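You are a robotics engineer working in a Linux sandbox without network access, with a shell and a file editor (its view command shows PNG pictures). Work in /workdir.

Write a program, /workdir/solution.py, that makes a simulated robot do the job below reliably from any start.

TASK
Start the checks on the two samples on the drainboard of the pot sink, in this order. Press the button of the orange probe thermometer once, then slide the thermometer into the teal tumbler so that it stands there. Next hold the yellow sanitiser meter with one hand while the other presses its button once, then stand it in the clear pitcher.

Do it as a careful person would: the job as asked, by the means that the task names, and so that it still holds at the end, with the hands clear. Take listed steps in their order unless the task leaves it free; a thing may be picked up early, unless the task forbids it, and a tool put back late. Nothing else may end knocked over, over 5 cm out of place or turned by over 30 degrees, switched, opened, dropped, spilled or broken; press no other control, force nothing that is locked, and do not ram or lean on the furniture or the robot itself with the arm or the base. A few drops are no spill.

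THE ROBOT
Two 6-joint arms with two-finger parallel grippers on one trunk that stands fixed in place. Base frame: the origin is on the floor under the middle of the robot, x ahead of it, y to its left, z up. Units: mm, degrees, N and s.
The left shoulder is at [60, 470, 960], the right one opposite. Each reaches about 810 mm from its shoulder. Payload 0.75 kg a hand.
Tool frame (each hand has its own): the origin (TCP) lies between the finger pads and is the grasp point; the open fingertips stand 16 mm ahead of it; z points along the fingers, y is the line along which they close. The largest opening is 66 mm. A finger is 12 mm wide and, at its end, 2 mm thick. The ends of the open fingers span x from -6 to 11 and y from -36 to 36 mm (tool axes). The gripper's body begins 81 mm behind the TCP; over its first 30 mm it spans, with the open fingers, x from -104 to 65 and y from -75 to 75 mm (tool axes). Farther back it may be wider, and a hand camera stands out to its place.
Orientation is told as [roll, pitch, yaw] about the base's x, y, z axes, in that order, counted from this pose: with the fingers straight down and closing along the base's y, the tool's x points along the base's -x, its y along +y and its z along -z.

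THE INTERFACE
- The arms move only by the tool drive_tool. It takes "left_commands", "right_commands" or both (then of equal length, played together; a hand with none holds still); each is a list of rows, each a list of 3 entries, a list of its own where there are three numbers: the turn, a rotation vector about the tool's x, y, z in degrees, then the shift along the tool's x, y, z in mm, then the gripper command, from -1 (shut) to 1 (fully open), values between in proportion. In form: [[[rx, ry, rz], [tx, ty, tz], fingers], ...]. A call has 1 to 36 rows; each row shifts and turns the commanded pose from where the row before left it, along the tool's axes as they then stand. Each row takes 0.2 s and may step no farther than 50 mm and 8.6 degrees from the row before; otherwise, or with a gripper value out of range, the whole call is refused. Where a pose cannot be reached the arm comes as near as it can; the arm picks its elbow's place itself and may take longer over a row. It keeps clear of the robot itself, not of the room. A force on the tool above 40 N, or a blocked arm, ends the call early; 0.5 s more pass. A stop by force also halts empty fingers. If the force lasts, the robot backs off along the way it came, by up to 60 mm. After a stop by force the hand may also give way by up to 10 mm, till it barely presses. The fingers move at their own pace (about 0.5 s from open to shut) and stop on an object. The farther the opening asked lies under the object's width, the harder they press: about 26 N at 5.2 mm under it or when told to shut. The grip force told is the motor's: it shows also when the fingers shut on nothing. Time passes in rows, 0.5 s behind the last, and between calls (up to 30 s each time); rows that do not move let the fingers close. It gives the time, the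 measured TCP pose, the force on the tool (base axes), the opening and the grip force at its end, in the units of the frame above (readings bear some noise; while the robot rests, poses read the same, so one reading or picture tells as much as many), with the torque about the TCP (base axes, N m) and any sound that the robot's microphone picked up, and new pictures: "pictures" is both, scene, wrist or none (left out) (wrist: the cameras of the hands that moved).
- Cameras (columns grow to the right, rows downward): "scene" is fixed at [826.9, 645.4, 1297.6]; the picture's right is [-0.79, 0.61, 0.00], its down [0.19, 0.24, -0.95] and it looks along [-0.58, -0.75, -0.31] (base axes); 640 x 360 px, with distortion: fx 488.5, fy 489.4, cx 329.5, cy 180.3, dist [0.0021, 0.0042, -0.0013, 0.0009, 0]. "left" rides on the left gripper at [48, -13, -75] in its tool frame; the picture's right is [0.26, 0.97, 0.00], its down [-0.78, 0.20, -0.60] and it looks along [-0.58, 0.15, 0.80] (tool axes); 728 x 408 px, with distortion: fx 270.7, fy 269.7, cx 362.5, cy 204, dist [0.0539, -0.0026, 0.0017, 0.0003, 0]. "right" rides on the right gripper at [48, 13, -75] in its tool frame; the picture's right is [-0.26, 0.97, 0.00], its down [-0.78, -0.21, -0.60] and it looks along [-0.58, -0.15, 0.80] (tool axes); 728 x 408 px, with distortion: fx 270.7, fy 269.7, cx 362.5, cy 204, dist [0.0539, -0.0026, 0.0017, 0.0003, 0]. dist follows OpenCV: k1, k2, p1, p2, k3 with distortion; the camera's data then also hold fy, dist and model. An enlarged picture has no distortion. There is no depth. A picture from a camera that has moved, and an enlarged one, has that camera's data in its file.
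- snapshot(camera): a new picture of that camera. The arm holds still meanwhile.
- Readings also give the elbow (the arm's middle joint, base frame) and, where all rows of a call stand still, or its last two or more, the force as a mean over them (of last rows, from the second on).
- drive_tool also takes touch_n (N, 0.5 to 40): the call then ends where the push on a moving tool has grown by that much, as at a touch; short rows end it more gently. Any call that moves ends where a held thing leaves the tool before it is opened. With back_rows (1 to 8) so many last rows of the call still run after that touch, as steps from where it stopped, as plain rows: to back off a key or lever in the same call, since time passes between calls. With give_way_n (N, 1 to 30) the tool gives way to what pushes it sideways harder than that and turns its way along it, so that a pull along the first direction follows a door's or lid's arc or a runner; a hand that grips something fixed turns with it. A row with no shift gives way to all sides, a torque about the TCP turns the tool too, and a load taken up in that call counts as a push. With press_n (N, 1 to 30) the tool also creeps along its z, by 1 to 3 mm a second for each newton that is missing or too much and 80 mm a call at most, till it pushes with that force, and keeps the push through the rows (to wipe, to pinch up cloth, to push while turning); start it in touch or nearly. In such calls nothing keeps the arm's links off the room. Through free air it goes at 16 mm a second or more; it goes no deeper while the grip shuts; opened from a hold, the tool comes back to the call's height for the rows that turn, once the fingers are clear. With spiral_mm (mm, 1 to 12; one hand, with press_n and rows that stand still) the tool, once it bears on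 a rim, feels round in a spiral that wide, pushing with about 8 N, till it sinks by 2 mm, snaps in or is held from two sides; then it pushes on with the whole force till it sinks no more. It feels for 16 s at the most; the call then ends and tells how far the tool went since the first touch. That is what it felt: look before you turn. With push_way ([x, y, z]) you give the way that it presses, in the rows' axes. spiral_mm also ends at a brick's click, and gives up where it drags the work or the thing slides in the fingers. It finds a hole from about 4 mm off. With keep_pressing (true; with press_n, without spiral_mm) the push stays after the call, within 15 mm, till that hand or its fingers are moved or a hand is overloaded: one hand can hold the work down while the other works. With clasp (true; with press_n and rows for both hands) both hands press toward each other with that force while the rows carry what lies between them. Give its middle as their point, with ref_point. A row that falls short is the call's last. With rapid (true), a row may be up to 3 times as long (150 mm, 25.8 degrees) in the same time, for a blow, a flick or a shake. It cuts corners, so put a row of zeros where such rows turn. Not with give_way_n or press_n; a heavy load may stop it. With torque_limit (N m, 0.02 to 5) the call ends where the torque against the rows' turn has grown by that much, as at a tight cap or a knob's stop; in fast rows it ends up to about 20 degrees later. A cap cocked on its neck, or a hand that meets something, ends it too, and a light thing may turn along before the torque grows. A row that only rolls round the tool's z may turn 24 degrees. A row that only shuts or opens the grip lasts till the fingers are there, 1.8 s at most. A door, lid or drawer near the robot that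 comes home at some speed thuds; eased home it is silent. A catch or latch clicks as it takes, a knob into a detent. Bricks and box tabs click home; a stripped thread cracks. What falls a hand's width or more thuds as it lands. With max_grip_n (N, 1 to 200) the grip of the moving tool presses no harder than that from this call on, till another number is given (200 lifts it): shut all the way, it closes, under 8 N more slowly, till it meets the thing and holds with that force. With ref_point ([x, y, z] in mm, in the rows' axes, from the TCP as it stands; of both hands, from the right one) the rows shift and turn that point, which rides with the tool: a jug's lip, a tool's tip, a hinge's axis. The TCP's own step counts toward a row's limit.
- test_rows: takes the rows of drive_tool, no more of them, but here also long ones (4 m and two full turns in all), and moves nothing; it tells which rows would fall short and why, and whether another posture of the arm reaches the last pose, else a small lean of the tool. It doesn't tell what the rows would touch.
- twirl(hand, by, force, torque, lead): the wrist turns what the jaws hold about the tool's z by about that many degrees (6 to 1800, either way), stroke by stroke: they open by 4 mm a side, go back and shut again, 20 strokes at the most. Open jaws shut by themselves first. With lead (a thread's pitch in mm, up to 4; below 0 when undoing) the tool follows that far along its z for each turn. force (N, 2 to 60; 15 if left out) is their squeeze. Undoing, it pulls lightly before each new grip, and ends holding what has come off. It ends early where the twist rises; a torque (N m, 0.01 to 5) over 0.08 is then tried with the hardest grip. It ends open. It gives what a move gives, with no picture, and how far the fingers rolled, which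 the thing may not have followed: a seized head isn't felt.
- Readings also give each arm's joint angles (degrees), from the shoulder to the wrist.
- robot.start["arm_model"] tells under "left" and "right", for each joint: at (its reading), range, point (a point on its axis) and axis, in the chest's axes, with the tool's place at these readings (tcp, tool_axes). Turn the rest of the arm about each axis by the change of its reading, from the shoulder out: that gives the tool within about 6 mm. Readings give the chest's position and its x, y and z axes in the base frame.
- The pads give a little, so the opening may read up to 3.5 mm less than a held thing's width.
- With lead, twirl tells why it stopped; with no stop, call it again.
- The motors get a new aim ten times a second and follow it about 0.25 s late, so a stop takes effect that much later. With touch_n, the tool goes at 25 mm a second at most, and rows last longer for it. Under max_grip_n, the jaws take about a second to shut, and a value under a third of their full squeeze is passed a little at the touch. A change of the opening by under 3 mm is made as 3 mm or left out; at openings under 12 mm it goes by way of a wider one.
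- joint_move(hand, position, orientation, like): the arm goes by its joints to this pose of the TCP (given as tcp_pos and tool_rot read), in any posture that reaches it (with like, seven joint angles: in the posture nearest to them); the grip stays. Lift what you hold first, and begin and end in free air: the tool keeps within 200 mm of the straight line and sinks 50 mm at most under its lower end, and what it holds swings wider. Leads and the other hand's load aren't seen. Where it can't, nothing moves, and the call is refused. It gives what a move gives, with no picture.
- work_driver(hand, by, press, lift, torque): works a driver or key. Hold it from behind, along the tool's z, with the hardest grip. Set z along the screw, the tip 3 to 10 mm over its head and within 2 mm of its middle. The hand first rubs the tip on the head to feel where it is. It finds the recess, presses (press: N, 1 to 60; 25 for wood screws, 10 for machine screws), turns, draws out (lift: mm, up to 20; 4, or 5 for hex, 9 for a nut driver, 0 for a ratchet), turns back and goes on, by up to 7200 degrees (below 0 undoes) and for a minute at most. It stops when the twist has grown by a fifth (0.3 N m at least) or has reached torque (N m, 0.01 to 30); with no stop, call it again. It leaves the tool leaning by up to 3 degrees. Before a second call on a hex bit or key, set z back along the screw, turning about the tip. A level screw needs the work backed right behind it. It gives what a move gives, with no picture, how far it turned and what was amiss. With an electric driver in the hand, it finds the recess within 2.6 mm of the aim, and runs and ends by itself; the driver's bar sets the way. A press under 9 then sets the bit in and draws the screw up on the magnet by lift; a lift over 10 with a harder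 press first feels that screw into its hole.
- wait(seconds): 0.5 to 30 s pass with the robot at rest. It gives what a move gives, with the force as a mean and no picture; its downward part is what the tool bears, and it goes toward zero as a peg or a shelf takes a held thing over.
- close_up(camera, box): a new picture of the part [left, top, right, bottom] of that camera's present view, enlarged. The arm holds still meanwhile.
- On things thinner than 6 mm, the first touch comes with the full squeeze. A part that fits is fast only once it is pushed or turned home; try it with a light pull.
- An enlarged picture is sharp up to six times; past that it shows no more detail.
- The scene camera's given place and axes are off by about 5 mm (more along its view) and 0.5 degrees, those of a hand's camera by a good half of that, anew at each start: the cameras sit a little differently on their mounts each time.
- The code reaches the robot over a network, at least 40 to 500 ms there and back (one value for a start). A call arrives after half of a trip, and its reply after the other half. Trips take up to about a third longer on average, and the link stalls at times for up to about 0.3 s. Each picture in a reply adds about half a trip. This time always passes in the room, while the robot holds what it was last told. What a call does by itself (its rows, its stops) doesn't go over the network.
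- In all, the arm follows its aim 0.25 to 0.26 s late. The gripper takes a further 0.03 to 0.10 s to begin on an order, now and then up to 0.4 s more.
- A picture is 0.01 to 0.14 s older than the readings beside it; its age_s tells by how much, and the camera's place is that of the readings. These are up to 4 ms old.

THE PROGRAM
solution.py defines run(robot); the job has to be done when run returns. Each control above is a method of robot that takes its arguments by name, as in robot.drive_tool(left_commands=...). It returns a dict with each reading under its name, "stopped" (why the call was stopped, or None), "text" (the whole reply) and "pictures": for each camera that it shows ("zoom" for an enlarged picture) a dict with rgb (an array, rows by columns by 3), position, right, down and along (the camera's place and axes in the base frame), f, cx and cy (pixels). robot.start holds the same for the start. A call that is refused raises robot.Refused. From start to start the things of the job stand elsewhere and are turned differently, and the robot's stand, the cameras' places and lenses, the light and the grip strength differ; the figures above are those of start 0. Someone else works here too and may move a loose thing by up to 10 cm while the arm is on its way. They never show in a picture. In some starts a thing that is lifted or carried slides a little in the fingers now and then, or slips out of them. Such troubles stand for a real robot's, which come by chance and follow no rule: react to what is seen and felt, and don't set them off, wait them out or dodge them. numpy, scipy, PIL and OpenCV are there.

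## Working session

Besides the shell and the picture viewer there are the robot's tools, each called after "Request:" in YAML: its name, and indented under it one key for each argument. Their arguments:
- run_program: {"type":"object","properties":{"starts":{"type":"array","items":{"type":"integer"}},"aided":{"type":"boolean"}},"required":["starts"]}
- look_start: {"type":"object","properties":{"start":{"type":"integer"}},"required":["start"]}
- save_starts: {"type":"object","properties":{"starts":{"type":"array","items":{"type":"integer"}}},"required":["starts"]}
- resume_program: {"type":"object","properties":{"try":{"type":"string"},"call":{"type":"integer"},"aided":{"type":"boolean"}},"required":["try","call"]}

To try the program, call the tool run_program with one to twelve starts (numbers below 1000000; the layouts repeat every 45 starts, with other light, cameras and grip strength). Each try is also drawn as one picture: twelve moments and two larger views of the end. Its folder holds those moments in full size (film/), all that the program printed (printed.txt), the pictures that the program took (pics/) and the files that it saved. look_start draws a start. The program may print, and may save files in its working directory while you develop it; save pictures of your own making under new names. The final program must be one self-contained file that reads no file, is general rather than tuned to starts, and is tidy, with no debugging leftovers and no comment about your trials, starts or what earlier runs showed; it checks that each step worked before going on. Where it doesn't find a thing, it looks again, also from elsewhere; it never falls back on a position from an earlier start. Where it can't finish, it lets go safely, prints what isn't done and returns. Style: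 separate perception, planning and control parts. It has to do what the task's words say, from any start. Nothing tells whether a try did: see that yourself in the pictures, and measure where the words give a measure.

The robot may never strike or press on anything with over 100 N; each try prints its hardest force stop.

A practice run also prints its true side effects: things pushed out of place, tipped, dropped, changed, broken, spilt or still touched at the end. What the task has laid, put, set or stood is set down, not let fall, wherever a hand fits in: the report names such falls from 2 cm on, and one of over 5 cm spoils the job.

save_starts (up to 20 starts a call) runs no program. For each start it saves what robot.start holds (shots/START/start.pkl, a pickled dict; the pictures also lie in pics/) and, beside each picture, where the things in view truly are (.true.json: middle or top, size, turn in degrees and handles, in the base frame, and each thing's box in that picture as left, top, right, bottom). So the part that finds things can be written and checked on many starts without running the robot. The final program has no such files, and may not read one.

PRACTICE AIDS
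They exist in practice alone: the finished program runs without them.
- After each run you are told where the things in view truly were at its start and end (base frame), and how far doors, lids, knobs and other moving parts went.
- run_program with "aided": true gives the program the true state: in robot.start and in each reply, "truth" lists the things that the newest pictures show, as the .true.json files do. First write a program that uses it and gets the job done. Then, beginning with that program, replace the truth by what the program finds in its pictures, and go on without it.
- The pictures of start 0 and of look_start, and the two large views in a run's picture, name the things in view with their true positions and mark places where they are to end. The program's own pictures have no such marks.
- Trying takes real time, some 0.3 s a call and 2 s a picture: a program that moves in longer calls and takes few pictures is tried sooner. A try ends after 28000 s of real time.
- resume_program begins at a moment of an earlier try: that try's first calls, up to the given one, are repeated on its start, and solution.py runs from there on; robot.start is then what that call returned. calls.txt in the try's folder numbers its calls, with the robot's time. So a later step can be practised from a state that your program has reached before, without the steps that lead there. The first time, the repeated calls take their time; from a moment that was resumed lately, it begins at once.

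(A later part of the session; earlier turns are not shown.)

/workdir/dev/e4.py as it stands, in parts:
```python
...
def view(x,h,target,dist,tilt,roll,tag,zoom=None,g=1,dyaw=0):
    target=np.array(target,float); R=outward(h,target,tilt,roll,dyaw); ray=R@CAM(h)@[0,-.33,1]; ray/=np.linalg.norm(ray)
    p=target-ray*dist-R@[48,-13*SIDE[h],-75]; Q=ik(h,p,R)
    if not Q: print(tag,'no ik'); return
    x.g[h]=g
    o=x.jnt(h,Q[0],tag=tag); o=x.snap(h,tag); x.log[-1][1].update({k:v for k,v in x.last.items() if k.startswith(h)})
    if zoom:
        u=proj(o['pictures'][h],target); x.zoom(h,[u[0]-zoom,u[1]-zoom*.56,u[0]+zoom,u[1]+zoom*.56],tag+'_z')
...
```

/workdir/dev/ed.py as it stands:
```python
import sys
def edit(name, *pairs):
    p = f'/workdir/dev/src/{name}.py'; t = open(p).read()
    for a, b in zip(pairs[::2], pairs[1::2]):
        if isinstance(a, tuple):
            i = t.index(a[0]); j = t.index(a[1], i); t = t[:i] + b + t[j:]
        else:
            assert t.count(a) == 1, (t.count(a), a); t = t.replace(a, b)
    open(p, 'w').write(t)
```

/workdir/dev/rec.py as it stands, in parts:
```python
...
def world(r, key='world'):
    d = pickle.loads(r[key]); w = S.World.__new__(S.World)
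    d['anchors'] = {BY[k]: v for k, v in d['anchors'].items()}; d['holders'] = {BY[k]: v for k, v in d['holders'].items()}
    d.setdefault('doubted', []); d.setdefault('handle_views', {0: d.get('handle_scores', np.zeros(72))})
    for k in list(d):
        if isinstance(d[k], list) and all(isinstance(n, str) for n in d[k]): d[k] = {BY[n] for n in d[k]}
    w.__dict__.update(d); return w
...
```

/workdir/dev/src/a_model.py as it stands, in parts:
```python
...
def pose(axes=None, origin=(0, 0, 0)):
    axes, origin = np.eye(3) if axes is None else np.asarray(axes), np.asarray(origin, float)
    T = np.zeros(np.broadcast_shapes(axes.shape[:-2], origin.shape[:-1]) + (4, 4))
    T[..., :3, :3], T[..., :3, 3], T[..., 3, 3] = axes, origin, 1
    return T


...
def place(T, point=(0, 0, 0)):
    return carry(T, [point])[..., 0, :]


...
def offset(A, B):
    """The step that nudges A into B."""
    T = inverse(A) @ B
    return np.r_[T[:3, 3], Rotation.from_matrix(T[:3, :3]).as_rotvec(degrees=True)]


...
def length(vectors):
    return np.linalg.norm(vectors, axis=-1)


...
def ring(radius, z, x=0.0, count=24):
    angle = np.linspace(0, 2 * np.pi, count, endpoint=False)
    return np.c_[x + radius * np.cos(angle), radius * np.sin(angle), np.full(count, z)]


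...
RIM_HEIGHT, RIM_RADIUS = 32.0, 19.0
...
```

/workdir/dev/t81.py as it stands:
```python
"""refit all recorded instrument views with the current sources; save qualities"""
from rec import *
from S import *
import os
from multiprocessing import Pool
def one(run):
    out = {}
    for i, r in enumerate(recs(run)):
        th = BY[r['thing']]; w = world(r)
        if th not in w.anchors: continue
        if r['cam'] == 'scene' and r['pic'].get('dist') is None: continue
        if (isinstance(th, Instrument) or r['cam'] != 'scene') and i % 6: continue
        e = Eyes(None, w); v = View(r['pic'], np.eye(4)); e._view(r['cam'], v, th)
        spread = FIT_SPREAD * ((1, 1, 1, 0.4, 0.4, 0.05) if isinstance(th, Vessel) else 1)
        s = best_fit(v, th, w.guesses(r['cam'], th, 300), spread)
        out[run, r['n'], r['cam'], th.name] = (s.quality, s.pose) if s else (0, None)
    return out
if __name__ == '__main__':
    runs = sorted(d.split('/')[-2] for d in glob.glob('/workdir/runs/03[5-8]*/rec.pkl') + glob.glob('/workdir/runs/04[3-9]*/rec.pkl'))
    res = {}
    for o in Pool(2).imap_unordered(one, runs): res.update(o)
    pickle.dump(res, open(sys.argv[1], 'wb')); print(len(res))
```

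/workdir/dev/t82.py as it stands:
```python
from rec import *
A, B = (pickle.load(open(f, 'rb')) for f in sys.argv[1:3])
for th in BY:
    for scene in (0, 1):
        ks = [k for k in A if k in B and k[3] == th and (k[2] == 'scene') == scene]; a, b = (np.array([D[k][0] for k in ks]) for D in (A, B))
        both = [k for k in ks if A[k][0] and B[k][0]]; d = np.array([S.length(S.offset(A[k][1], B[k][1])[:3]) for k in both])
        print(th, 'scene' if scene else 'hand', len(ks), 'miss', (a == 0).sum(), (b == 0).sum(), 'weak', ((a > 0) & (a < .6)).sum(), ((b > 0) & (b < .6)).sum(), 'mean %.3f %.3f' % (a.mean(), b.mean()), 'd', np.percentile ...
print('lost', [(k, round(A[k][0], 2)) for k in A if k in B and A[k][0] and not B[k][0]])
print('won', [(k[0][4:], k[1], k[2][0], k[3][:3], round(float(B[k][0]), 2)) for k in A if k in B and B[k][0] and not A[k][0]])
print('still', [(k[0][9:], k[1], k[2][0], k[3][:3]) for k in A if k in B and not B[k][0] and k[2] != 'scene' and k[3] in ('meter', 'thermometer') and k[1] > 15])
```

View /workdir/dev/m.png

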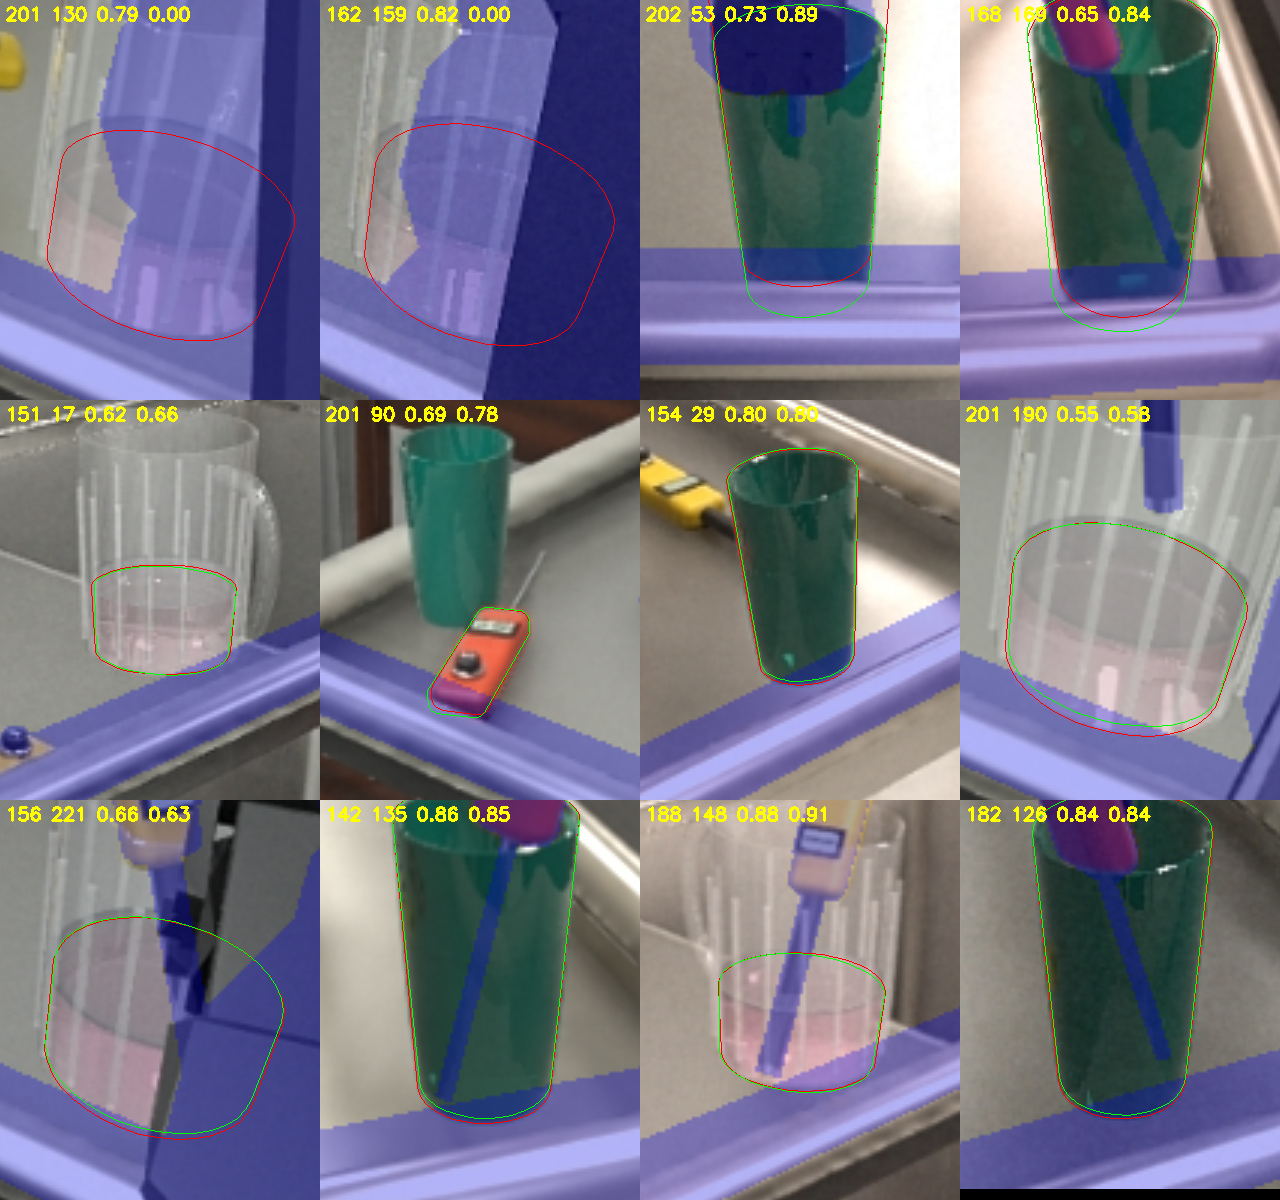

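```bash
cd /workdir/dev; cat > /tmp/e.py <<'E'
from ed import edit
edit('b_see', '''ring(RIM_RADIUS + 4, z)''', '''ring(RIM_RADIUS - 6, z)''')
edit('c_world', '''        if not sighting:
            return False
        if not missing and isinstance(thing, Vessel) and length(offset(world.pose(thing), sighting.pose)[:2]) < 25:
            return False  # So small a shift may well come from a poor view.
''', '''        if not sighting:
            return False
        if isinstance(thing, Vessel) and not missing:
            if length(place(sighting.pose)[:2] - place(world.pose(thing))[:2]) < 25:
                return False  # So small a shift may well come from a poor view.
''')
E
PYTHONPATH=. python3 /tmp/e.py; python3 t81.py /tmp/fb.pkl; python3 t82.py /tmp/fa.pkl /tmp/fb.pkl | cut -c1-600 | grep -v ^still; python3 t91.py; grep -l "see .* \(tumbler\|pitcher\) True .*NO" ../runs/0{2[5-9],3*,4*}*/dev.txt | wc -l; grep "see .* \(tumbler\|pitcher\) .*NO" ../runs/0{2[5-9],3*,4*}*/dev.txt | cut -c9-200 | sed 's/yaw.*//' | head -30
```

```text
2158
tumbler hand 125 miss 5 5 weak 4 4 mean 0.813 0.820 d [0.  1.6 2.3]
tumbler scene 702 miss 41 41 weak 10 10 mean 0.784 0.802 d [ 0.   9.7 41.1]
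thermometer hand 110 miss 7 7 weak 0 0 mean 0.819 0.819 d [0. 0. 0.]
thermometer scene 68 miss 6 6 weak 0 0 mean 0.813 0.815 d [ 0.   4.6 11.7]
meter hand 261 miss 39 39 weak 12 12 mean 0.713 0.713 d [0. 0. 0.]
meter scene 164 miss 12 10 weak 8 8 mean 0.710 0.720 d [0. 0. 0.]
pitcher hand 29 miss 4 4 weak 0 0 mean 0.784 0.784 d [0. 0. 0.]
pitcher scene 699 miss 35 35 weak 85 77 mean 0.724 0.725 d [ 0.   4.3 18. ]
lost []
won [('start151', 17, 's', 'met', 0.8), ('start151', 34, 's', 'met', 0.8)]
7
025_start29/dev.txt:[7 15]   see scene tumbler True  (q0.79 d[14 14  0  0  1  0] NO) (q0.79 d[0 0 0 0 1 0] ok) (q0.79 d[0 0 0 0 1 0] ok) err [ 2.2 -5. ]
030_start55/dev.txt:[6 14]   see scene tumbler True  (q0.79 d[-15  17  18   0  -1   0] NO) (q0.81 d[ 0  0 17 -7 -7  0] ok) (q0.81 d[ 0  0 17 -7 -7  0] ok) err [11.1 -5.5]
030_start55/dev.txt:[7 14]   see scene tumbler True  (q0.82 d[-14  15   6   0  -1   0] NO) (q0.82 d[ 0  0  6  0 -1  0] ok) (q0.82 d[ 0  0  6  0 -1  0] ok) err [-0.2 10.5]
031_start47/dev.txt:[7 14]   see scene tumbler True  (q0.79 d[-14 -17   6   0   0   0] NO) (q0.79 d[0 0 6 0 0 4] ok) (q0.79 d[0 0 6 0 0 4] ok) err [-4.4 -2. ]
031_start54/dev.txt:[108 211]   see left tumbler True  (q0.55 d[ 42 -10 -32  -1  -5   0] NO) (q0.55 d[  0   0 -32  -1  -5  -8] ok) (q0.55 d[  0   0 -32  -1  -5  -8] ok) err [-11.7  25.6]
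035_start139/dev.txt:[7 14]   see scene tumbler True  (q0.80 d[-11 -21   8   1   0   0] NO) (q0.81 d[0 0 7 1 0 0] ok) (q0.81 d[0 0 7 1 0 0] ok) err [2.7 3.1]
038_start164/dev.txt:[7 15]   see scene tumbler True  (q0.77 d[17  7 12 -1  0  0] NO) (q0.77 d[ 0  0 12 -1  0  5] ok) (q0.77 d[ 0  0 12 -1  0  5] ok) err [ 1.3 -5.3]
038_start164/dev.txt:[31 59]   see scene tumbler True  (q0.83 d[-14  -4  13  -2   7   0] NO) (q0.83 d[ 0  0 13 -3  7  0] ok) (q0.83 d[ 0  0 13 -3  7  0] ok) err [-8.  -7.3]
038_start164/dev.txt:[60 126]   see scene tumbler True  (q0.69 d[23  8 29  0 -1  0] NO) (q0.83 d[ 0  0 13 -3  7  0] ok) (q0.83 d[ 0  0 13 -3  7  0] ok) err [-6.  -7.5]
038_start164/dev.txt:[83 176]   see scene tumbler True  (q0.61 d[21  4 22  0 -1  0] NO) (q0.77 d[ 0  0 13 -3  6  0] ok) (q0.77 d[ 0  0 13 -3  6  0] ok) err [-3.4 -5.3]
044_start202/dev.txt:[53 96]   see scene tumbler True  (q0.71 d[-4 18 24  3  0  0] NO) (q0.72 d[ 0  0 19  2 -1  0] ok) (q0.72 d[ 0  0 19  2 -1  0] ok) err [  4.  -20.5]
```

View /workdir/dev/m.png

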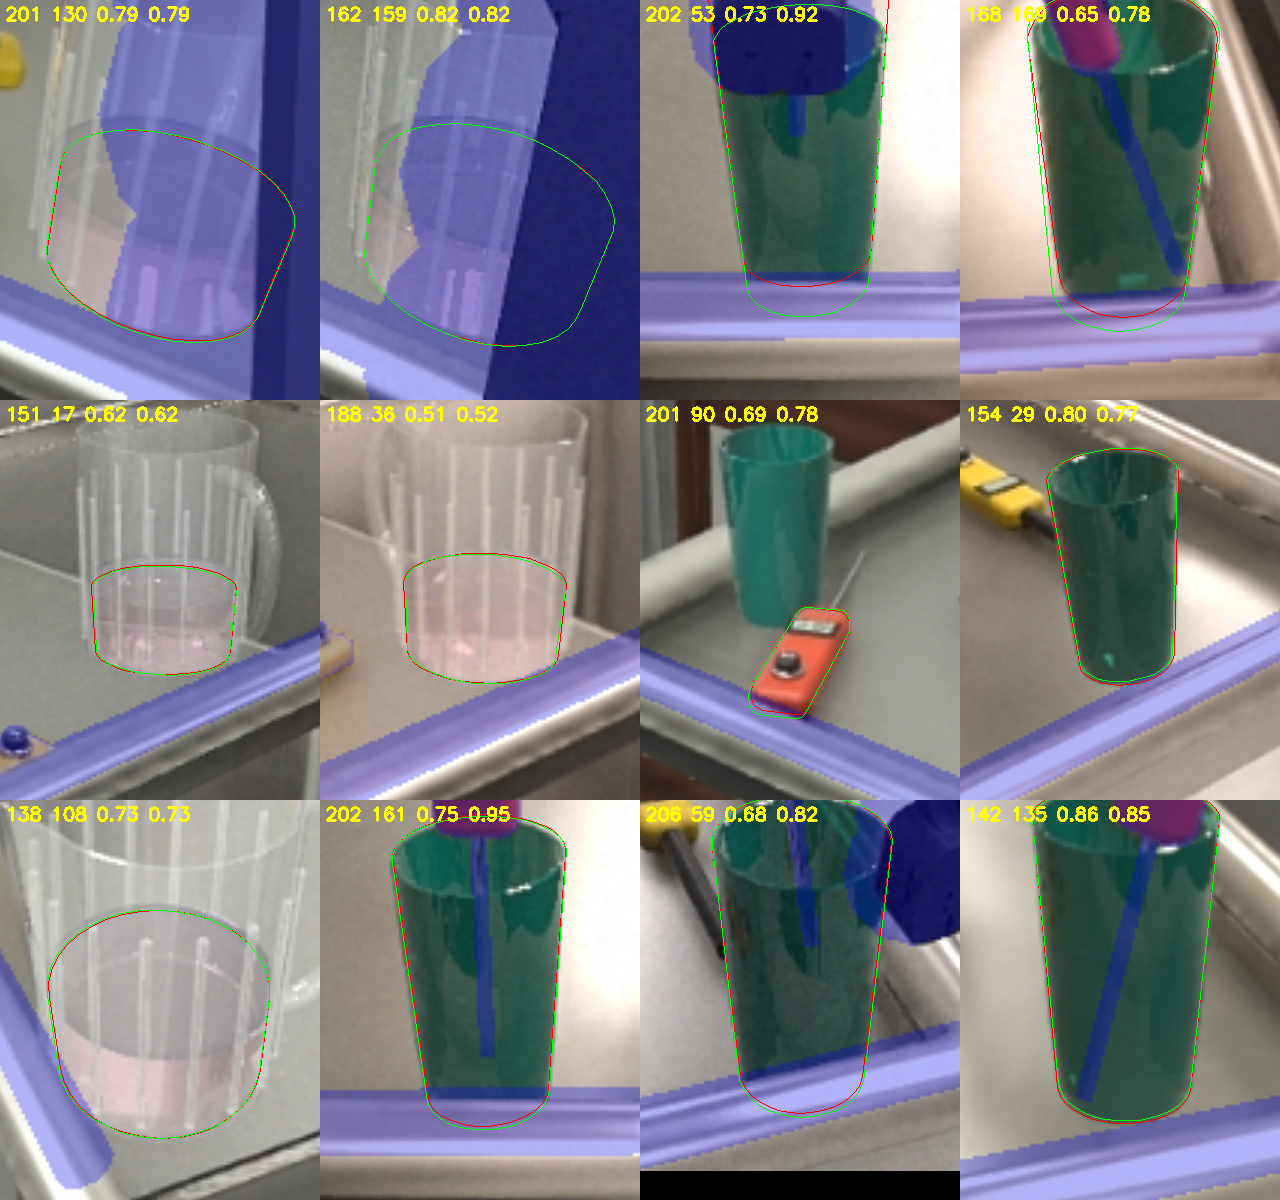

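```bash
cd /workdir/dev; wc -l src/*; grep -n "_find_anew" -r src | head; grep -n "So small a shift" -B30 -A25 src/c_world.py | head -120
```

```text
   309 src/a_model.py
   493 src/b_see.py
   294 src/c_world.py
   560 src/d_plan.py
   130 src/e_ctl.py
   379 src/f_job.py
  2165 total
src/c_world.py:247:        found = agrees or self._find_anew(camera, view, thing, sighting)
src/c_world.py:255:    def _find_anew(self, camera, view, thing, nearby):
243-                sighting = best_fit(view, thing, guesses, spread)
244-            if sighting and isinstance(thing, Instrument):
245-                sighting = right_side_up(view, thing, sighting)
246-        agrees = sighting and world.observe(camera, thing, sighting, check_only)
247-        found = agrees or self._find_anew(camera, view, thing, sighting)
248-        if found:
249-            world.doubted.discard(thing)
250-        if thing is PITCHER and thing not in world.missing():
251-            station = tuple(np.round(place(view.pose) / 100)) if camera in SIDE else camera
252-            world.note_handle(station, handle_scores(self._view(camera, view, thing), world.pose(thing)))
253-        return found
254-
255-    def _find_anew(self, camera, view, thing, nearby):
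256-        """Give up a thing's old pose if the picture clearly shows it in another."""
257-        world, holder = self.world, self.world.holders.get(thing)
258-        missing = thing in world.missing()
259-        sure = 0.0 if missing else 0.4 if thing is PITCHER else 0.6
260-        if clearest([nearby], sure) and thing not in world.flat:
261-            world.put(thing, nearby.pose, world.HELD_SPREAD if holder else world.LOOSE_SPREAD, holder)
262-            return world.observe(camera, thing, nearby)
263-        if holder:
264-            return False
265-        sighting = clearest([nearby, find_on_board(view, thing)], sure)
266-        lost = missing and isinstance(thing, Instrument)
267-        if lost and not clearest([sighting], 0.75):
268-            sighting = self._find_astray(view, thing, sighting)
269-        if not sighting:
270-            return False
271-        if isinstance(thing, Vessel) and not missing:
272-            if length(place(sighting.pose)[:2] - place(world.pose(thing))[:2]) < 25:
273:                return False  # So small a shift may well come from a poor view.
274-        trial = deepcopy(world)
275-        trial.put_on_board(thing, sighting.pose)
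276-        if trial.observe(camera, thing, sighting):
277-            world.put_on_board(thing, sighting.pose)
278-        elif lost and sighting.quality > 0.6:
279-            world.put(thing, sighting.pose)
280-        else:
281-            return False
282-        return world.observe(camera, thing, sighting)
283-
284-    def _find_astray(self, view, thing, face_up):
285-        """Search for an instrument that has rolled over or stands in a vessel, and that suits
286-        the picture clearly better than the sighting with its face up."""
287-        world, least = self.world, max(face_up.quality + 0.1 if face_up else 0, 0.55)
288-        standing = [find_in_vessel(view, thing, vessel, world.pose(vessel))
289-                    for vessel in (TUMBLER, PITCHER) if vessel in world.anchors]
290-        rolled = find_on_board(view, thing, (90, 180, 270))
291-        best = clearest(standing + [rolled], least)
292-        return right_way_round(view, thing, best) if best and best is rolled else best or face_up
293-
294-
```

```bash
cd /workdir/dev; cat src/c_world.py
```

```text
# --- What is known ---

def given_pose(picture):
    axes = np.c_[picture["right"], picture["down"], picture["along"]]
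    return pose(Rotation.from_matrix(axes).as_matrix(), picture["position"])


class World:
    """A Kalman filter over the scene camera's error, each arm's joint offsets, the play that is
    left at each hand, and the things' poses. A held thing's pose is kept in its hand's frame."""

    PARTS = ("scene", "left joints", "right joints", "left", "right") + THINGS
    SCENE_SPREAD = (5, 5, 8, 0.5, 0.5, 0.5)
    JOINT_SPREAD = (2, 1.5, 2, 5, 2.5, 3)
    PLAY_SPREAD = np.array([2, 2, 2, 1, 1, 1.0])
    RESTING_SPREAD = (150, 150, 0.3, 0.3, 0.3, 60)
    LAID_SPREAD = (8, 8, 0.3, 0.3, 0.3, 6)
    LOOSE_SPREAD = (10, 14, 14, 25, 7, 7)
    HELD_SPREAD = (8, 1, 6, 4, 12, 3)
    SURPRISE = 25.0

    def __init__(self, start):
        self.scene_pose = given_pose(start["pictures"]["scene"])
        self.mounts = {hand: camera_mount(hand) for hand in SIDE}
        self.readings, self.openings, self.anchors, self.holders = {}, {}, {}, {}
        self.handle_views = {}
        self.flat, self.doubted = set(), set()
        # Until the board is found, it is taken to fill the search area.
        self.board, self.tub = shift(SEARCH_AREA[0, X], SEARCH_AREA[1, Y], BOARD_Z), None
        self.state = np.zeros(6 * len(self.PARTS))
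        self.covariance = np.zeros((len(self.state),) * 2)
        self.restart("scene", self.SCENE_SPREAD)
        for hand in SIDE:
            self.restart(f"{hand} joints", self.JOINT_SPREAD)
            self.restart(hand, self.PLAY_SPREAD)
        self.note(start)

    def part(self, name):
        first = 6 * self.PARTS.index(name)
        return slice(first, first + 6)

    def restart(self, name, spread, kept=0.0):
        """Forget one part of the state, all but the share kept."""
        part = self.part(name)
        self.state[part] *= kept
        self.covariance[part] *= kept
        self.covariance[:, part] *= kept
        self.covariance[part, part] += np.diag(np.square(spread)) * (1 - kept ** 2)

    def note(self, reply):
        """Take in the readings of a reply."""
        for hand in SIDE:
            reading = np.delete(np.array(reply[f"{hand}_joint angles"], float), 2)
            travel = length(reading - self.readings.get(hand, reading))
            self.restart(hand, self.PLAY_SPREAD, kept=np.exp(-travel / 120))
            self.readings[hand], self.openings[hand] = reading, reply[f"{hand}_gripper_width"]

    def put(self, thing, T, spread=LOOSE_SPREAD, holder=None):
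        self.holders[thing] = holder
        self.anchors[thing] = inverse(self.tool(holder)) @ T if holder else T
        self.flat.discard(thing)
        self.restart(thing, spread)

    def put_in_hand(self, thing, T, hand):
        self.put(thing, T, self.HELD_SPREAD, hand)

    def put_on_board(self, thing, T, spread=RESTING_SPREAD):
        """Vessels rest flat on the board, and so do instruments that have their face up."""
        if isinstance(thing, Vessel):
            T = shift(T[X, 3], T[Y, 3], BOARD_Z)
        elif T[Z, Z] > 0.8:
            T = shift(T[X, 3], T[Y, 3], BOARD_Z + BODY[Z]) @ turn(Z, heading(T))
        else:
            self.put(thing, T)
            return
        if thing is PITCHER:
            self.handle_views.clear()
        self.put(thing, T, spread)
        self.flat.add(thing)

    def drop(self, thing):
        del self.anchors[thing], self.holders[thing]

    def stands(self, thing):
        """Whether an instrument is on end, with no hand on it."""
        return not self.holders[thing] and self.pose(thing)[Z, X] > 0.7

    def missing(self):
        return [thing for thing in THINGS if thing not in self.anchors or thing in self.doubted]

    def inset(self, points):
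        """How far points lie inside the board's rims and the sink's edge."""
        x, y, _ = np.moveaxis(carry(inverse(self.board), points), -1, 0)
        return np.min([x, -y, y + BOARD_WIDTH], 0)

    def angles(self, hand):
        return self.readings[hand] + self.state[self.part(f"{hand} joints")]

    def solve(self, hand, tools):
        return joint_angles(hand, tools @ inverse(nudge(np.eye(4), self.state[self.part(hand)])))

    def tool(self, hand, step=0.0):
        state = self.state + step
        q = self.readings[hand] + state[self.part(f"{hand} joints")]
        return nudge(tool_pose(hand, q), state[self.part(hand)])

    def camera(self, name, step=0.0):
        if name in SIDE:
            return self.tool(name, step) @ self.mounts[name]
        return nudge(self.scene_pose, (self.state + step)[self.part(name)])

    def pose(self, thing, step=0.0):
        T = nudge(self.anchors[thing], (self.state + step)[self.part(thing)])
        return self.tool(self.holders[thing], step) @ T if self.holders[thing] else T

    def load(self, hand):
        return next((thing for thing, holder in self.holders.items() if holder == hand), None)

    def grasp(self, thing):
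        """The holding tool's pose in the thing's frame."""
        return inverse(self.pose(thing)) @ self.tool(self.holders[thing])

    def note_handle(self, station, scores):
        """Of the views of the pitcher's handle from one station, keep the most telling."""
        self.handle_views[station] = max(scores, self.handle_views.get(station, scores), key=np.ptp)

    def handle_yaws(self, lead):
        """The ways in which the pitcher's handle may point: those within lead of the likeliest."""
        scores = sum(self.handle_views.values(), np.zeros(len(HANDLE_YAWS)))
        return HANDLE_YAWS[scores >= scores.max() - lead]

    def handle_in_doubt(self):
        return (np.cos(np.radians(self.handle_yaws(0.35) - self.handle_yaws(0)[0])) < 0.85).any()

    def _misses(self, camera, thing, seen, step):
        """How a pose in a camera's frame differs from what the state foretells."""
        misses = offset(self.camera(camera, step) @ seen, self.pose(thing, step))
        return misses[:5] if isinstance(thing, Vessel) else misses

    def guesses(self, camera, thing, count=800):
        """Poses at which this camera may see the thing, the likeliest first."""
        T = self.pose(thing)
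        seen = inverse(self.camera(camera)) @ T
        slopes = jacobian(lambda step: self._misses(camera, thing, seen, step), len(self.state))
        spread = slopes @ self.covariance @ slopes.T + np.eye(len(slopes))
        steps = np.random.default_rng(0).multivariate_normal(np.zeros(len(slopes)), spread, count)
        steps = np.pad(steps, ((0, 0), (0, 6 - len(slopes)))) * np.linspace(0, 1.7, count)[:, None] ** 0.5
        return T @ pose(Rotation.from_rotvec(steps[:, 3:], degrees=True).as_matrix(), steps[:, :3])

    def observe(self, camera, thing, sighting, check_only=False):
        """Take in a sighting unless it conflicts with the state, and say whether it agrees."""
        seen, step = inverse(self.camera(camera)) @ sighting.pose, np.zeros(len(self.state))
        for _ in range(2):
            slopes = jacobian(lambda more: self._misses(camera, thing, seen, step + more), len(step))
            misses = self._misses(camera, thing, seen, step) - slopes @ step
            noise = sighting.covariance[:len(misses), :len(misses)]
            weights = np.linalg.inv(slopes @ self.covariance @ slopes.T + noise)
            gain = self.covariance @ slopes.T @ weights
            step = -gain @ misses
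        agrees = misses @ weights @ misses < self.SURPRISE
        if agrees and not check_only:
            keep = np.eye(len(step)) - gain @ slopes
            self.state += step
            self.covariance = keep @ self.covariance @ keep.T + gain @ noise @ gain.T
        return agrees


class Eyes:
    """Takes pictures and brings the world up to date with them."""

    def __init__(self, robot, world):
        self.robot, self.world = robot, world
        self.pictures = {}
        self.mount_support = dict.fromkeys(SIDE, 0.4)

    def look(self, camera, things=THINGS, check_only=False):
        """Take a picture; return those of the things that it shows."""
        picture = self.pictures[camera] = self.robot.snapshot(camera=camera)["pictures"][camera]
        if camera in SIDE:
            self._check_mount(camera, picture)
        view = View(picture, np.eye(4))
        return {thing for thing in things if self._find(camera, view, thing, check_only)}

    def magnify(self, thing):
        """Look at a thing whose place is roughly known in an enlarged scene picture."""
        whole = View(self.pictures["scene"], self.world.camera("scene"))
        middle = place(self.world.pose(thing)) + UP * (thing.height / 2 if isinstance(thing, Vessel) else 0)
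        half = np.minimum(np.array([16 / 9, 1]) * (125 if thing is PITCHER else 95) * whole.scale(middle),
                          whole.size / 2)
        centre = np.clip(whole.pixels(middle), half, whole.size - half)
        box = [int(edge) for edge in np.r_[centre - half, centre + half]]
        picture = self.robot.close_up(camera="scene", box=box)["pictures"]["zoom"]
        return self._find("scene", View(picture, np.eye(4)), thing, False)

    def overlook(self):
        """Look with all three cameras, and find the board round the things and the tub."""
        world = self.world
        for camera in ("left", "right", "scene"):
            self.look(camera)
        views = [self._view(camera, View(picture, np.eye(4))) for camera, picture in self.pictures.items()]
        footprints = np.concatenate([carry(world.pose(thing), thing.footprint) for thing in THINGS])
        world.board = find_board(views, footprints)
        world.tub = find_tub(views, world.board, footprints)

    def _check_mount(self, hand, picture):
        if self.world.openings[hand] > MAX_OPENING - 0.5 and self.mount_support[hand] < 0.8:
            moved, support = fit_camera_shift(View(picture, camera_mount(hand)), hand)
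            if support > self.mount_support[hand] and length(moved) < 12:
                self.mount_support[hand] = support
                self.world.mounts[hand] = shift(*moved) @ camera_mount(hand)

    def _view(self, camera, view, thing=None):
        """Place the view, and mark in it what the arms, the board's rims and the things in front
        of this one hide."""
        world = self.world
        view.pose, view.hidden[:] = world.camera(camera), 0
        far = view.depth(place(world.pose(thing))) if thing in world.anchors else np.inf
        for hand in SIDE:
            if hand == camera:
                view.hide_fingers(world.tool(hand), world.openings[hand])
            else:
                centres, radii = arm_balls(hand, world.angles(hand), world.openings[hand])
                nearer = view.depth(centres) < far + 15
                view.hide_balls(centres[nearer], radii[nearer] + 2)
        if thing in world.flat:
            view.hide_rims(world.board)
        for other in world.anchors.keys() - {thing, PITCHER}:
            if view.depth(place(world.pose(other))) < far + 60 * isinstance(thing, Vessel):
                for shape in other.shapes:
                    view.hide_hull(carry(world.pose(other), shape.points))
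        return view

    def _find(self, camera, view, thing, check_only):
        """Fit the thing where it is expected. If it isn't there, find where it has gone."""
        world, sighting = self.world, None
        self._view(camera, view, thing)
        if thing in world.anchors:
            spread = FIT_SPREAD * ((1, 1, 1, 0.4, 0.4, 0.05) if isinstance(thing, Vessel) else 1)
            guesses = world.guesses(camera, thing)
            sighting = best_fit(view, thing, guesses, spread)
            if not sighting and camera in SIDE and world.holders[thing] == OTHER[camera]:
                view.reveal(thing.colour)
                sighting = best_fit(view, thing, guesses, spread)
            if sighting and isinstance(thing, Instrument):
                sighting = right_side_up(view, thing, sighting)
        agrees = sighting and world.observe(camera, thing, sighting, check_only)
        found = agrees or self._find_anew(camera, view, thing, sighting)
        if found:
            world.doubted.discard(thing)
        if thing is PITCHER and thing not in world.missing():
            station = tuple(np.round(place(view.pose) / 100)) if camera in SIDE else camera
            world.note_handle(station, handle_scores(self._view(camera, view, thing), world.pose(thing)))
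        return found

    def _find_anew(self, camera, view, thing, nearby):
        """Give up a thing's old pose if the picture clearly shows it in another."""
        world, holder = self.world, self.world.holders.get(thing)
        missing = thing in world.missing()
        sure = 0.0 if missing else 0.4 if thing is PITCHER else 0.6
        if clearest([nearby], sure) and thing not in world.flat:
            world.put(thing, nearby.pose, world.HELD_SPREAD if holder else world.LOOSE_SPREAD, holder)
            return world.observe(camera, thing, nearby)
        if holder:
            return False
        sighting = clearest([nearby, find_on_board(view, thing)], sure)
        lost = missing and isinstance(thing, Instrument)
        if lost and not clearest([sighting], 0.75):
            sighting = self._find_astray(view, thing, sighting)
        if not sighting:
            return False
        if isinstance(thing, Vessel) and not missing:
            if length(place(sighting.pose)[:2] - place(world.pose(thing))[:2]) < 25:
                return False  # So small a shift may well come from a poor view.
        trial = deepcopy(world)
        trial.put_on_board(thing, sighting.pose)
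        if trial.observe(camera, thing, sighting):
            world.put_on_board(thing, sighting.pose)
        elif lost and sighting.quality > 0.6:
            world.put(thing, sighting.pose)
        else:
            return False
        return world.observe(camera, thing, sighting)

    def _find_astray(self, view, thing, face_up):
        """Search for an instrument that has rolled over or stands in a vessel, and that suits
        the picture clearly better than the sighting with its face up."""
        world, least = self.world, max(face_up.quality + 0.1 if face_up else 0, 0.55)
        standing = [find_in_vessel(view, thing, vessel, world.pose(vessel))
                    for vessel in (TUMBLER, PITCHER) if vessel in world.anchors]
        rolled = find_on_board(view, thing, (90, 180, 270))
        best = clearest(standing + [rolled], least)
        return right_way_round(view, thing, best) if best and best is rolled else best or face_up
```

```bash
cd /workdir/dev; cat src/f_job.py
```

```text
# ======================================================================================
# The job
# ======================================================================================

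class Job:
    """Works through the steps. After each of them, and after any trouble, it looks again and
    plans from what it finds."""

    ROUNDS, REPEATS = 30, 6
    BODY_WIDTHS, PROBE_WIDTHS = (18.0, 45.0), (1.5, 16.0)
    DETOUR_COSTS = (2.5, 4.0, 6.0, 9.0)

    def __init__(self, robot):
        self.world = World(robot.start)
        self.eyes, self.arms = Eyes(robot, self.world), Arms(robot, self.world)
        self.planner = Planner(self.world, robot.start["pictures"])
        self.surveyed, self.finished = False, False
        self.pressed, self.exits, self.troubles = set(), {}, Counter()

    # --- Moving about ---

    def travel(self, hand, tool):
        goal = self.world.solve(hand, tool)
        if not np.isfinite(goal).all():
            raise Trouble(f"out of the {hand} arm's reach")
        path = plan_travel(self.world, hand, goal)
        self.arms.follow(hand, path, pace=0.7 if self.world.load(hand) else 1.0, eased=True)

    def back_out(self, hand):
        """Leave the way that the hand came in by."""
        way_out = self.exits.pop(hand, [])
        if len(way_out):
            self.arms.glide(hand, *way_out)

    def park(self, hand):
        self.back_out(hand)
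        home = lookouts(hand)[0]
        if self.arms.miss(hand, home) > 60:
            self.travel(hand, home)
        self.arms.open_to(hand, MAX_OPENING)

    def clear_hands(self):
        """Take every hand off what it touches, and the empty ones out of the way."""
        world, arms = self.world, self.arms
        for hand in SIDE:
            thing = world.load(hand)
            if thing or hand in self.exits:
                arms.pause(hand)
            if thing and not between(world.openings[hand], self.BODY_WIDTHS):
                world.drop(thing)
                self.exits[hand] = self.planner.withdrawal(hand)
            if not world.load(hand) and arms.squeezes(hand):
                arms.open_to(hand, world.openings[hand] + 16)
                self.exits.setdefault(hand, self.planner.withdrawal(hand))
        for hand in sorted(SIDE, key=lambda name: bool(world.load(name))):
            (self.back_out if world.load(hand) else self.park)(hand)

    # --- Looking ---

    def survey(self):
        """Find the things and the board, and with them the errors of both arms."""
        world = self.world
        for hand in SIDE:
            if world.tool(hand)[Z, 3] < 1140:
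                self.arms.follow(hand, [world.angles(hand) + RISE])
        self.eyes.look("scene")
        self.clear_hands()
        self.locate()
        for thing in THINGS:
            self.eyes.magnify(thing)
        self.eyes.overlook()
        self.tour(world.handle_in_doubt)
        self.surveyed = True

    def look_out(self, hand, tool):
        self.travel(hand, tool)
        self.eyes.look(hand)
        self.eyes.look("scene", self.world.missing())
        self.park(hand)

    def tour(self, in_doubt):
        """Look from one lookout after another for as long as something is in doubt."""
        for index, hand in product(range(len(lookouts("left"))), SIDE):
            if in_doubt() and not self.world.load(hand):
                self.attempt(partial(self.look_out, hand, lookouts(hand)[index]))

    def locate(self):
        """Check where the things are. Look for missing ones from other places, and closely at
        those that don't rest flat on the board."""
        world = self.world
        self.eyes.look("scene", check_only=True)
        self.tour(world.missing)
        if world.missing():
            raise Trouble(f"the {world.missing()[0].name} is nowhere to be seen")
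        for thing in THINGS:
            if thing not in world.flat and not world.holders[thing]:
                self.eyes.magnify(thing)

    def watch(self, hand, thing):
        """Look at a thing with the hand that is about to touch it."""
        expected = self.world.pose(thing)
        if thing not in self.eyes.look(hand, [thing]):
            self.world.doubted.add(thing)
            raise Trouble(f"the {hand} hand does not see the {thing.name}", hand)
        step = offset(expected, self.world.pose(thing))
        if length(step[:3]) > 20 or length(step[3:]) > 15:
            raise Trouble(f"the {thing.name} is not where it was")

    def check_hold(self, thing):
        """Make sure that a hand still holds the instrument, and see how."""
        hand = self.world.holders[thing]
        if not between(self.world.openings[hand], self.BODY_WIDTHS):
            raise Trouble(f"the {hand} hand does not hold the {thing.name}")
        self.world.put_in_hand(thing, self.world.pose(thing), hand)
        if thing not in self.eyes.look(hand, [thing]):
            raise Trouble(f"the {thing.name} is not seen in the {hand} hand")

    def stands_in(self, thing, vessel):
        world = self.world
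        if {thing, vessel} & set(world.missing()) or not world.stands(thing):
            return False
        T = inverse(world.pose(vessel)) @ world.pose(thing)
        tip, halfway = carry(T, [(thing.tip_x, 0, 0), (thing.tip_x + vessel.height / 2, 0, 0)])
        return length(halfway[:2]) < vessel.radius + 5 and tip[Z] < 30

    # --- Handling ---

    def come_to(self, thing, contacts):
        """Bring a hand to just short of its contact, steering by its own camera."""
        world, arms = self.world, self.arms
        _, hand, way = self.planner.choose(thing, contacts)
        if hand is None:
            self.eyes.magnify(thing)
            raise Trouble(f"no hand gets at the {thing.name}")
        if not world.load(OTHER[hand]):
            self.park(OTHER[hand])
        arms.open_to(hand, contacts.openings[OFF])
        self.travel(hand, world.pose(thing) @ way[OFF])
        self.watch(hand, thing)
        arms.settle(hand, world.pose(thing) @ way[OFF], within=8)
        self.exits[hand] = [world.pose(thing) @ way[OFF]]
        arms.settle(hand, world.pose(thing) @ way[NEAR], within=4)
        self.watch(hand, thing)
        arms.open_to(hand, contacts.openings[AT])
        self.exits[hand] = world.pose(thing) @ way[[NEAR, OFF]]
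        return hand, way

    def grip(self, thing, contacts, widths):
        world, arms = self.world, self.arms
        hand, way = self.come_to(thing, contacts)
        arms.settle(hand, world.pose(thing) @ way[NEAR], within=3)
        arms.settle(hand, world.pose(thing) @ way[AT], within=2.5)
        arms.open_to(hand, 0)
        if not between(world.openings[hand], widths):
            raise Trouble(f"the {hand} hand's grip on the {thing.name} is bad", hand)
        return hand, way

    def pick_up(self, thing, picks):
        world = self.world
        hand, way = self.grip(thing, picks, self.BODY_WIDTHS)
        self.exits[hand] = [world.pose(thing) @ way[RAISED]]
        world.put_in_hand(thing, world.pose(thing), hand)
        self.back_out(hand)
        self.check_hold(thing)

    def release(self, hand, thing, T, opening):
        """Let go of an instrument that rests on the board at T, and see where it lies."""
        self.exits[hand] = ways_to(self.world.tool(hand))[[NEAR, OFF]]
        self.world.put_on_board(thing, T, self.world.LAID_SPREAD)
        self.arms.open_to(hand, opening)
        self.back_out(hand)
        self.eyes.look(hand, [thing])

    def drag(self, thing, holds, goals):
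        """Draw an instrument, by its face or its probe, to where the goal contacts are easier."""
        world, arms = self.world, self.arms
        if holds.ways is self.planner.SLIDES.ways:
            hand, way = self.come_to(thing, holds)
            arms.settle(hand, world.pose(thing) @ way[RAISED], within=3)
            arms.glide(hand, world.pose(thing) @ way[AT])
        else:
            hand, way = self.grip(thing, holds, self.PROBE_WIDTHS)
        dragging = self.planner.dragging(thing, hand, way[AT], holds.openings[AT], goals)
        start, path = world.pose(thing), feasible(dragging, f"drag the {thing.name}", hand)
        del self.exits[hand]
        arms.glide(hand, *(path @ way[AT]))
        self.release(hand, thing, path[-1], holds.openings[AT])
        if length(offset(world.pose(thing), start)) < length(offset(world.pose(thing), path[-1])):
            self.planner.shun(hand, start @ way[NEAR])
            raise Trouble(f"the {thing.name} did not follow the {hand} hand")

    def lay_down(self, thing, T):
        world, hand = self.world, self.world.holders[thing]
        self.travel(hand, shift(z=LIFT) @ T @ world.grasp(thing))
        self.check_hold(thing)
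        self.eyes.look("scene", check_only=True)
        tool = shift(z=1.5) @ T @ world.grasp(thing)
        load = load_balls(thing, world.grasp(thing))
        if not np.isfinite(Space(world, hand).costs(tool[None, None], GRASP_OPENING, load)):
            raise Trouble(f"the place for the {thing.name} is no longer free")
        self.exits[hand] = [shift(z=LIFT) @ tool]
        for above in (8, 0):
            self.arms.settle(hand, shift(z=above) @ tool, within=5, slack=12)
        self.release(hand, thing, T, GRASP_OPENING)

    def hold_out(self, thing, tool):
        """Bring a held instrument to where the other hand gets at it."""
        holder = self.world.holders[thing]
        self.park(OTHER[holder])
        self.travel(holder, tool)
        self.check_hold(thing)

    def let_loose(self, hand):
        """Open a hand round a thing that no longer needs it, and draw it straight back."""
        self.exits[hand] = [self.world.tool(hand) @ shift(z=-WITHDRAW)]
        self.arms.open_to(hand, GRASP_OPENING)
        self.back_out(hand)

    def regrasp(self, thing, prospects, other_way):
        """Give a held instrument to the other hand, or lay it down to be picked up anew."""
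        world, planner, giver = self.world, self.planner, self.world.holders[thing]
        takeovers = planner.picks(thing, prospects, other_way, behind=True)
        meeting = planner.meeting_face_on(thing, takeovers)
        laying = planner.laying(thing, planner.picks(thing, prospects))
        if laying[0] < meeting[0]:
            self.lay_down(thing, laying[1])
            return
        self.hold_out(thing, feasible(meeting, f"change the grasp on the {thing.name}"))
        takeovers = planner.beside(takeovers, giver, world.grasp(thing))
        taker, _ = self.grip(thing, takeovers, world.openings[giver] + np.array([-5, 5]))
        del self.exits[taker]
        world.put_in_hand(thing, world.pose(thing), taker)
        self.let_loose(giver)
        self.park(giver)
        self.check_hold(thing)

    def take(self, thing, outlook, plan):
        """Get an instrument into a hand so that the next step is easy, and return that step's
        poses. outlook tells its cost for any grasp, and plan plans it for the present one. The
        instrument may go by other places and the other hand, but each such detour counts for more."""
        world, planner = self.world, self.planner
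        prospects = planner.prospects(thing, outlook)
        for detour in self.DETOUR_COSTS:
            other_way = detour + planner.least(prospects)
            if not world.holders[thing]:
                picks = planner.picks(thing, prospects, other_way)
                choice = planner.drag_choice(thing, picks, other_way)
                if choice:
                    self.drag(thing, *choice)
                    continue
                self.pick_up(thing, picks)
            if outlook(world.holders[thing], world.grasp(thing)) <= other_way + 0.5:
                cost, poses = plan(thing)
                if np.isfinite(cost):
                    return poses
            self.regrasp(thing, prospects, other_way)
        raise Trouble(f"no grasp on the {thing.name} suits")

    # --- The steps ---

    def press(self, thing):
        """Press the button. The meter is held for it, and so is a thermometer whose button no
        hand gets at."""
        world, planner, arms = self.world, self.planner, self.arms
        contacts = planner.PRESSES
        if thing is METER or world.holders[thing] or planner.choose(thing, contacts)[1] is None:
            self.hold_out(thing, self.take(thing, planner.holding_cost, planner.meeting_to_press))
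            contacts = planner.beside(contacts, world.holders[thing], world.grasp(thing))
        hand, way = self.come_to(thing, contacts)
        T, clicks = world.pose(thing), arms.clicks
        try:
            arms.settle(hand, T @ way[RAISED])
            arms.push(hand, T @ way[AT], -T[:3, Z])
            self.back_out(hand)
        finally:
            if arms.clicks > clicks:
                self.pressed.add(thing)
        if thing not in self.pressed:
            raise Trouble(f"the {thing.name}'s button did not click")

    def stand(self, thing, vessel):
        """Stand an instrument in its vessel."""
        world, arms, insertion = self.world, self.arms, partial(self.planner.insertion, thing, vessel)
        poses = self.take(thing, lambda hand, grasp: insertion(hand, grasp)[0],
                          lambda held: insertion(world.holders[held], world.grasp(held)))
        hand = world.holders[thing]
        self.park(OTHER[hand])

        def tool(index):
            return world.pose(vessel) @ poses[index] @ world.grasp(thing)

        def tip():
            return place(inverse(world.grasp(thing)), (thing.tip_x, 0, 0))

        def aim_miss(index):
            """Look at the instrument and the vessel; how far is the tip from its place?"""
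            self.check_hold(thing)
            seen = self.eyes.look("scene", [vessel, thing]) | self.eyes.look(hand, [vessel])
            if vessel not in seen:
                seen = self.eyes.look(OTHER[hand], [vessel, thing])
            if vessel not in seen and index == 0:
                world.doubted.add(vessel)
                raise Trouble(f"the {vessel.name} is not seen", hand)
            return arms.miss(hand, tool(index), tip())

        self.travel(hand, shift(z=10) @ tool(0))
        for _ in range(4):
            miss = aim_miss(0)
            if miss > 45:
                raise Trouble(f"the {thing.name} is not over the {vessel.name}")
            arms.settle(hand, tool(0), within=4, point=tip())
            if miss < 16:
                break
        self.exits[hand] = [tool(0)]
        arms.glide(hand, tool(1), tool(2))
        self.exits[hand] = [tool(1), tool(0)]
        if aim_miss(2) > vessel.radius:
            raise Trouble(f"the {thing.name} is not in the {vessel.name}")
        self.exits[hand] = [tool(2), tool(1), tool(0)]
        arms.glide(hand, tool(3), tool(4))
        arms.settle(hand, tool(4), within=4, point=tip())
        world.put(thing, world.pose(thing))
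        world.doubted.add(thing)
        self.let_loose(hand)
        self.eyes.look(hand, [thing])

    def steps_left(self):
        """What is still to do, in its order: in words, with the instrument, and as a call."""
        steps = []
        for thing, vessel in ((THERMOMETER, TUMBLER), (METER, PITCHER)):
            if thing not in self.pressed:
                steps.append((f"press the {thing.name}'s button", thing, partial(self.press, thing)))
            if not self.stands_in(thing, vessel):
                steps.append((f"stand the {thing.name} in the {vessel.name}", thing,
                              partial(self.stand, thing, vessel)))
        return steps

    def let_go(self, but=None):
        """Lay down whatever the hands hold."""
        for thing in {self.world.load(hand) for hand in SIDE} - {None, but}:
            self.lay_down(thing, self.take(thing, any_grasp, self.planner.laying_aside))
            self.clear_hands()

    def attempt(self, action):
        """Say whether an action gets through without trouble, and learn from it if not."""
        try:
            action()
        except Trouble as trouble:
            print(f"Trouble: {trouble}")
            self.troubles[str(trouble)] += 1
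            if trouble.blamed:
                self.planner.shun(trouble.blamed, self.world.tool(trouble.blamed))
            return False
        return True

    def next_step(self):
        if not self.surveyed:
            self.survey()
        self.clear_hands()
        self.locate()
        self.finished = not self.steps_left()
        for _, thing, step in self.steps_left()[:1]:
            self.let_go(but=thing)
            step()

    def work(self):
        for _ in range(self.ROUNDS):
            self.attempt(self.next_step)
            if self.finished:
                return
            if max(self.troubles.values(), default=0) > self.REPEATS:
                break
        for action in (self.clear_hands, self.let_go) * 3:
            self.attempt(action)
        print("Not done:", "; ".join(words for words, _, _ in self.steps_left()))


def run(robot):
    Job(robot).work()
```

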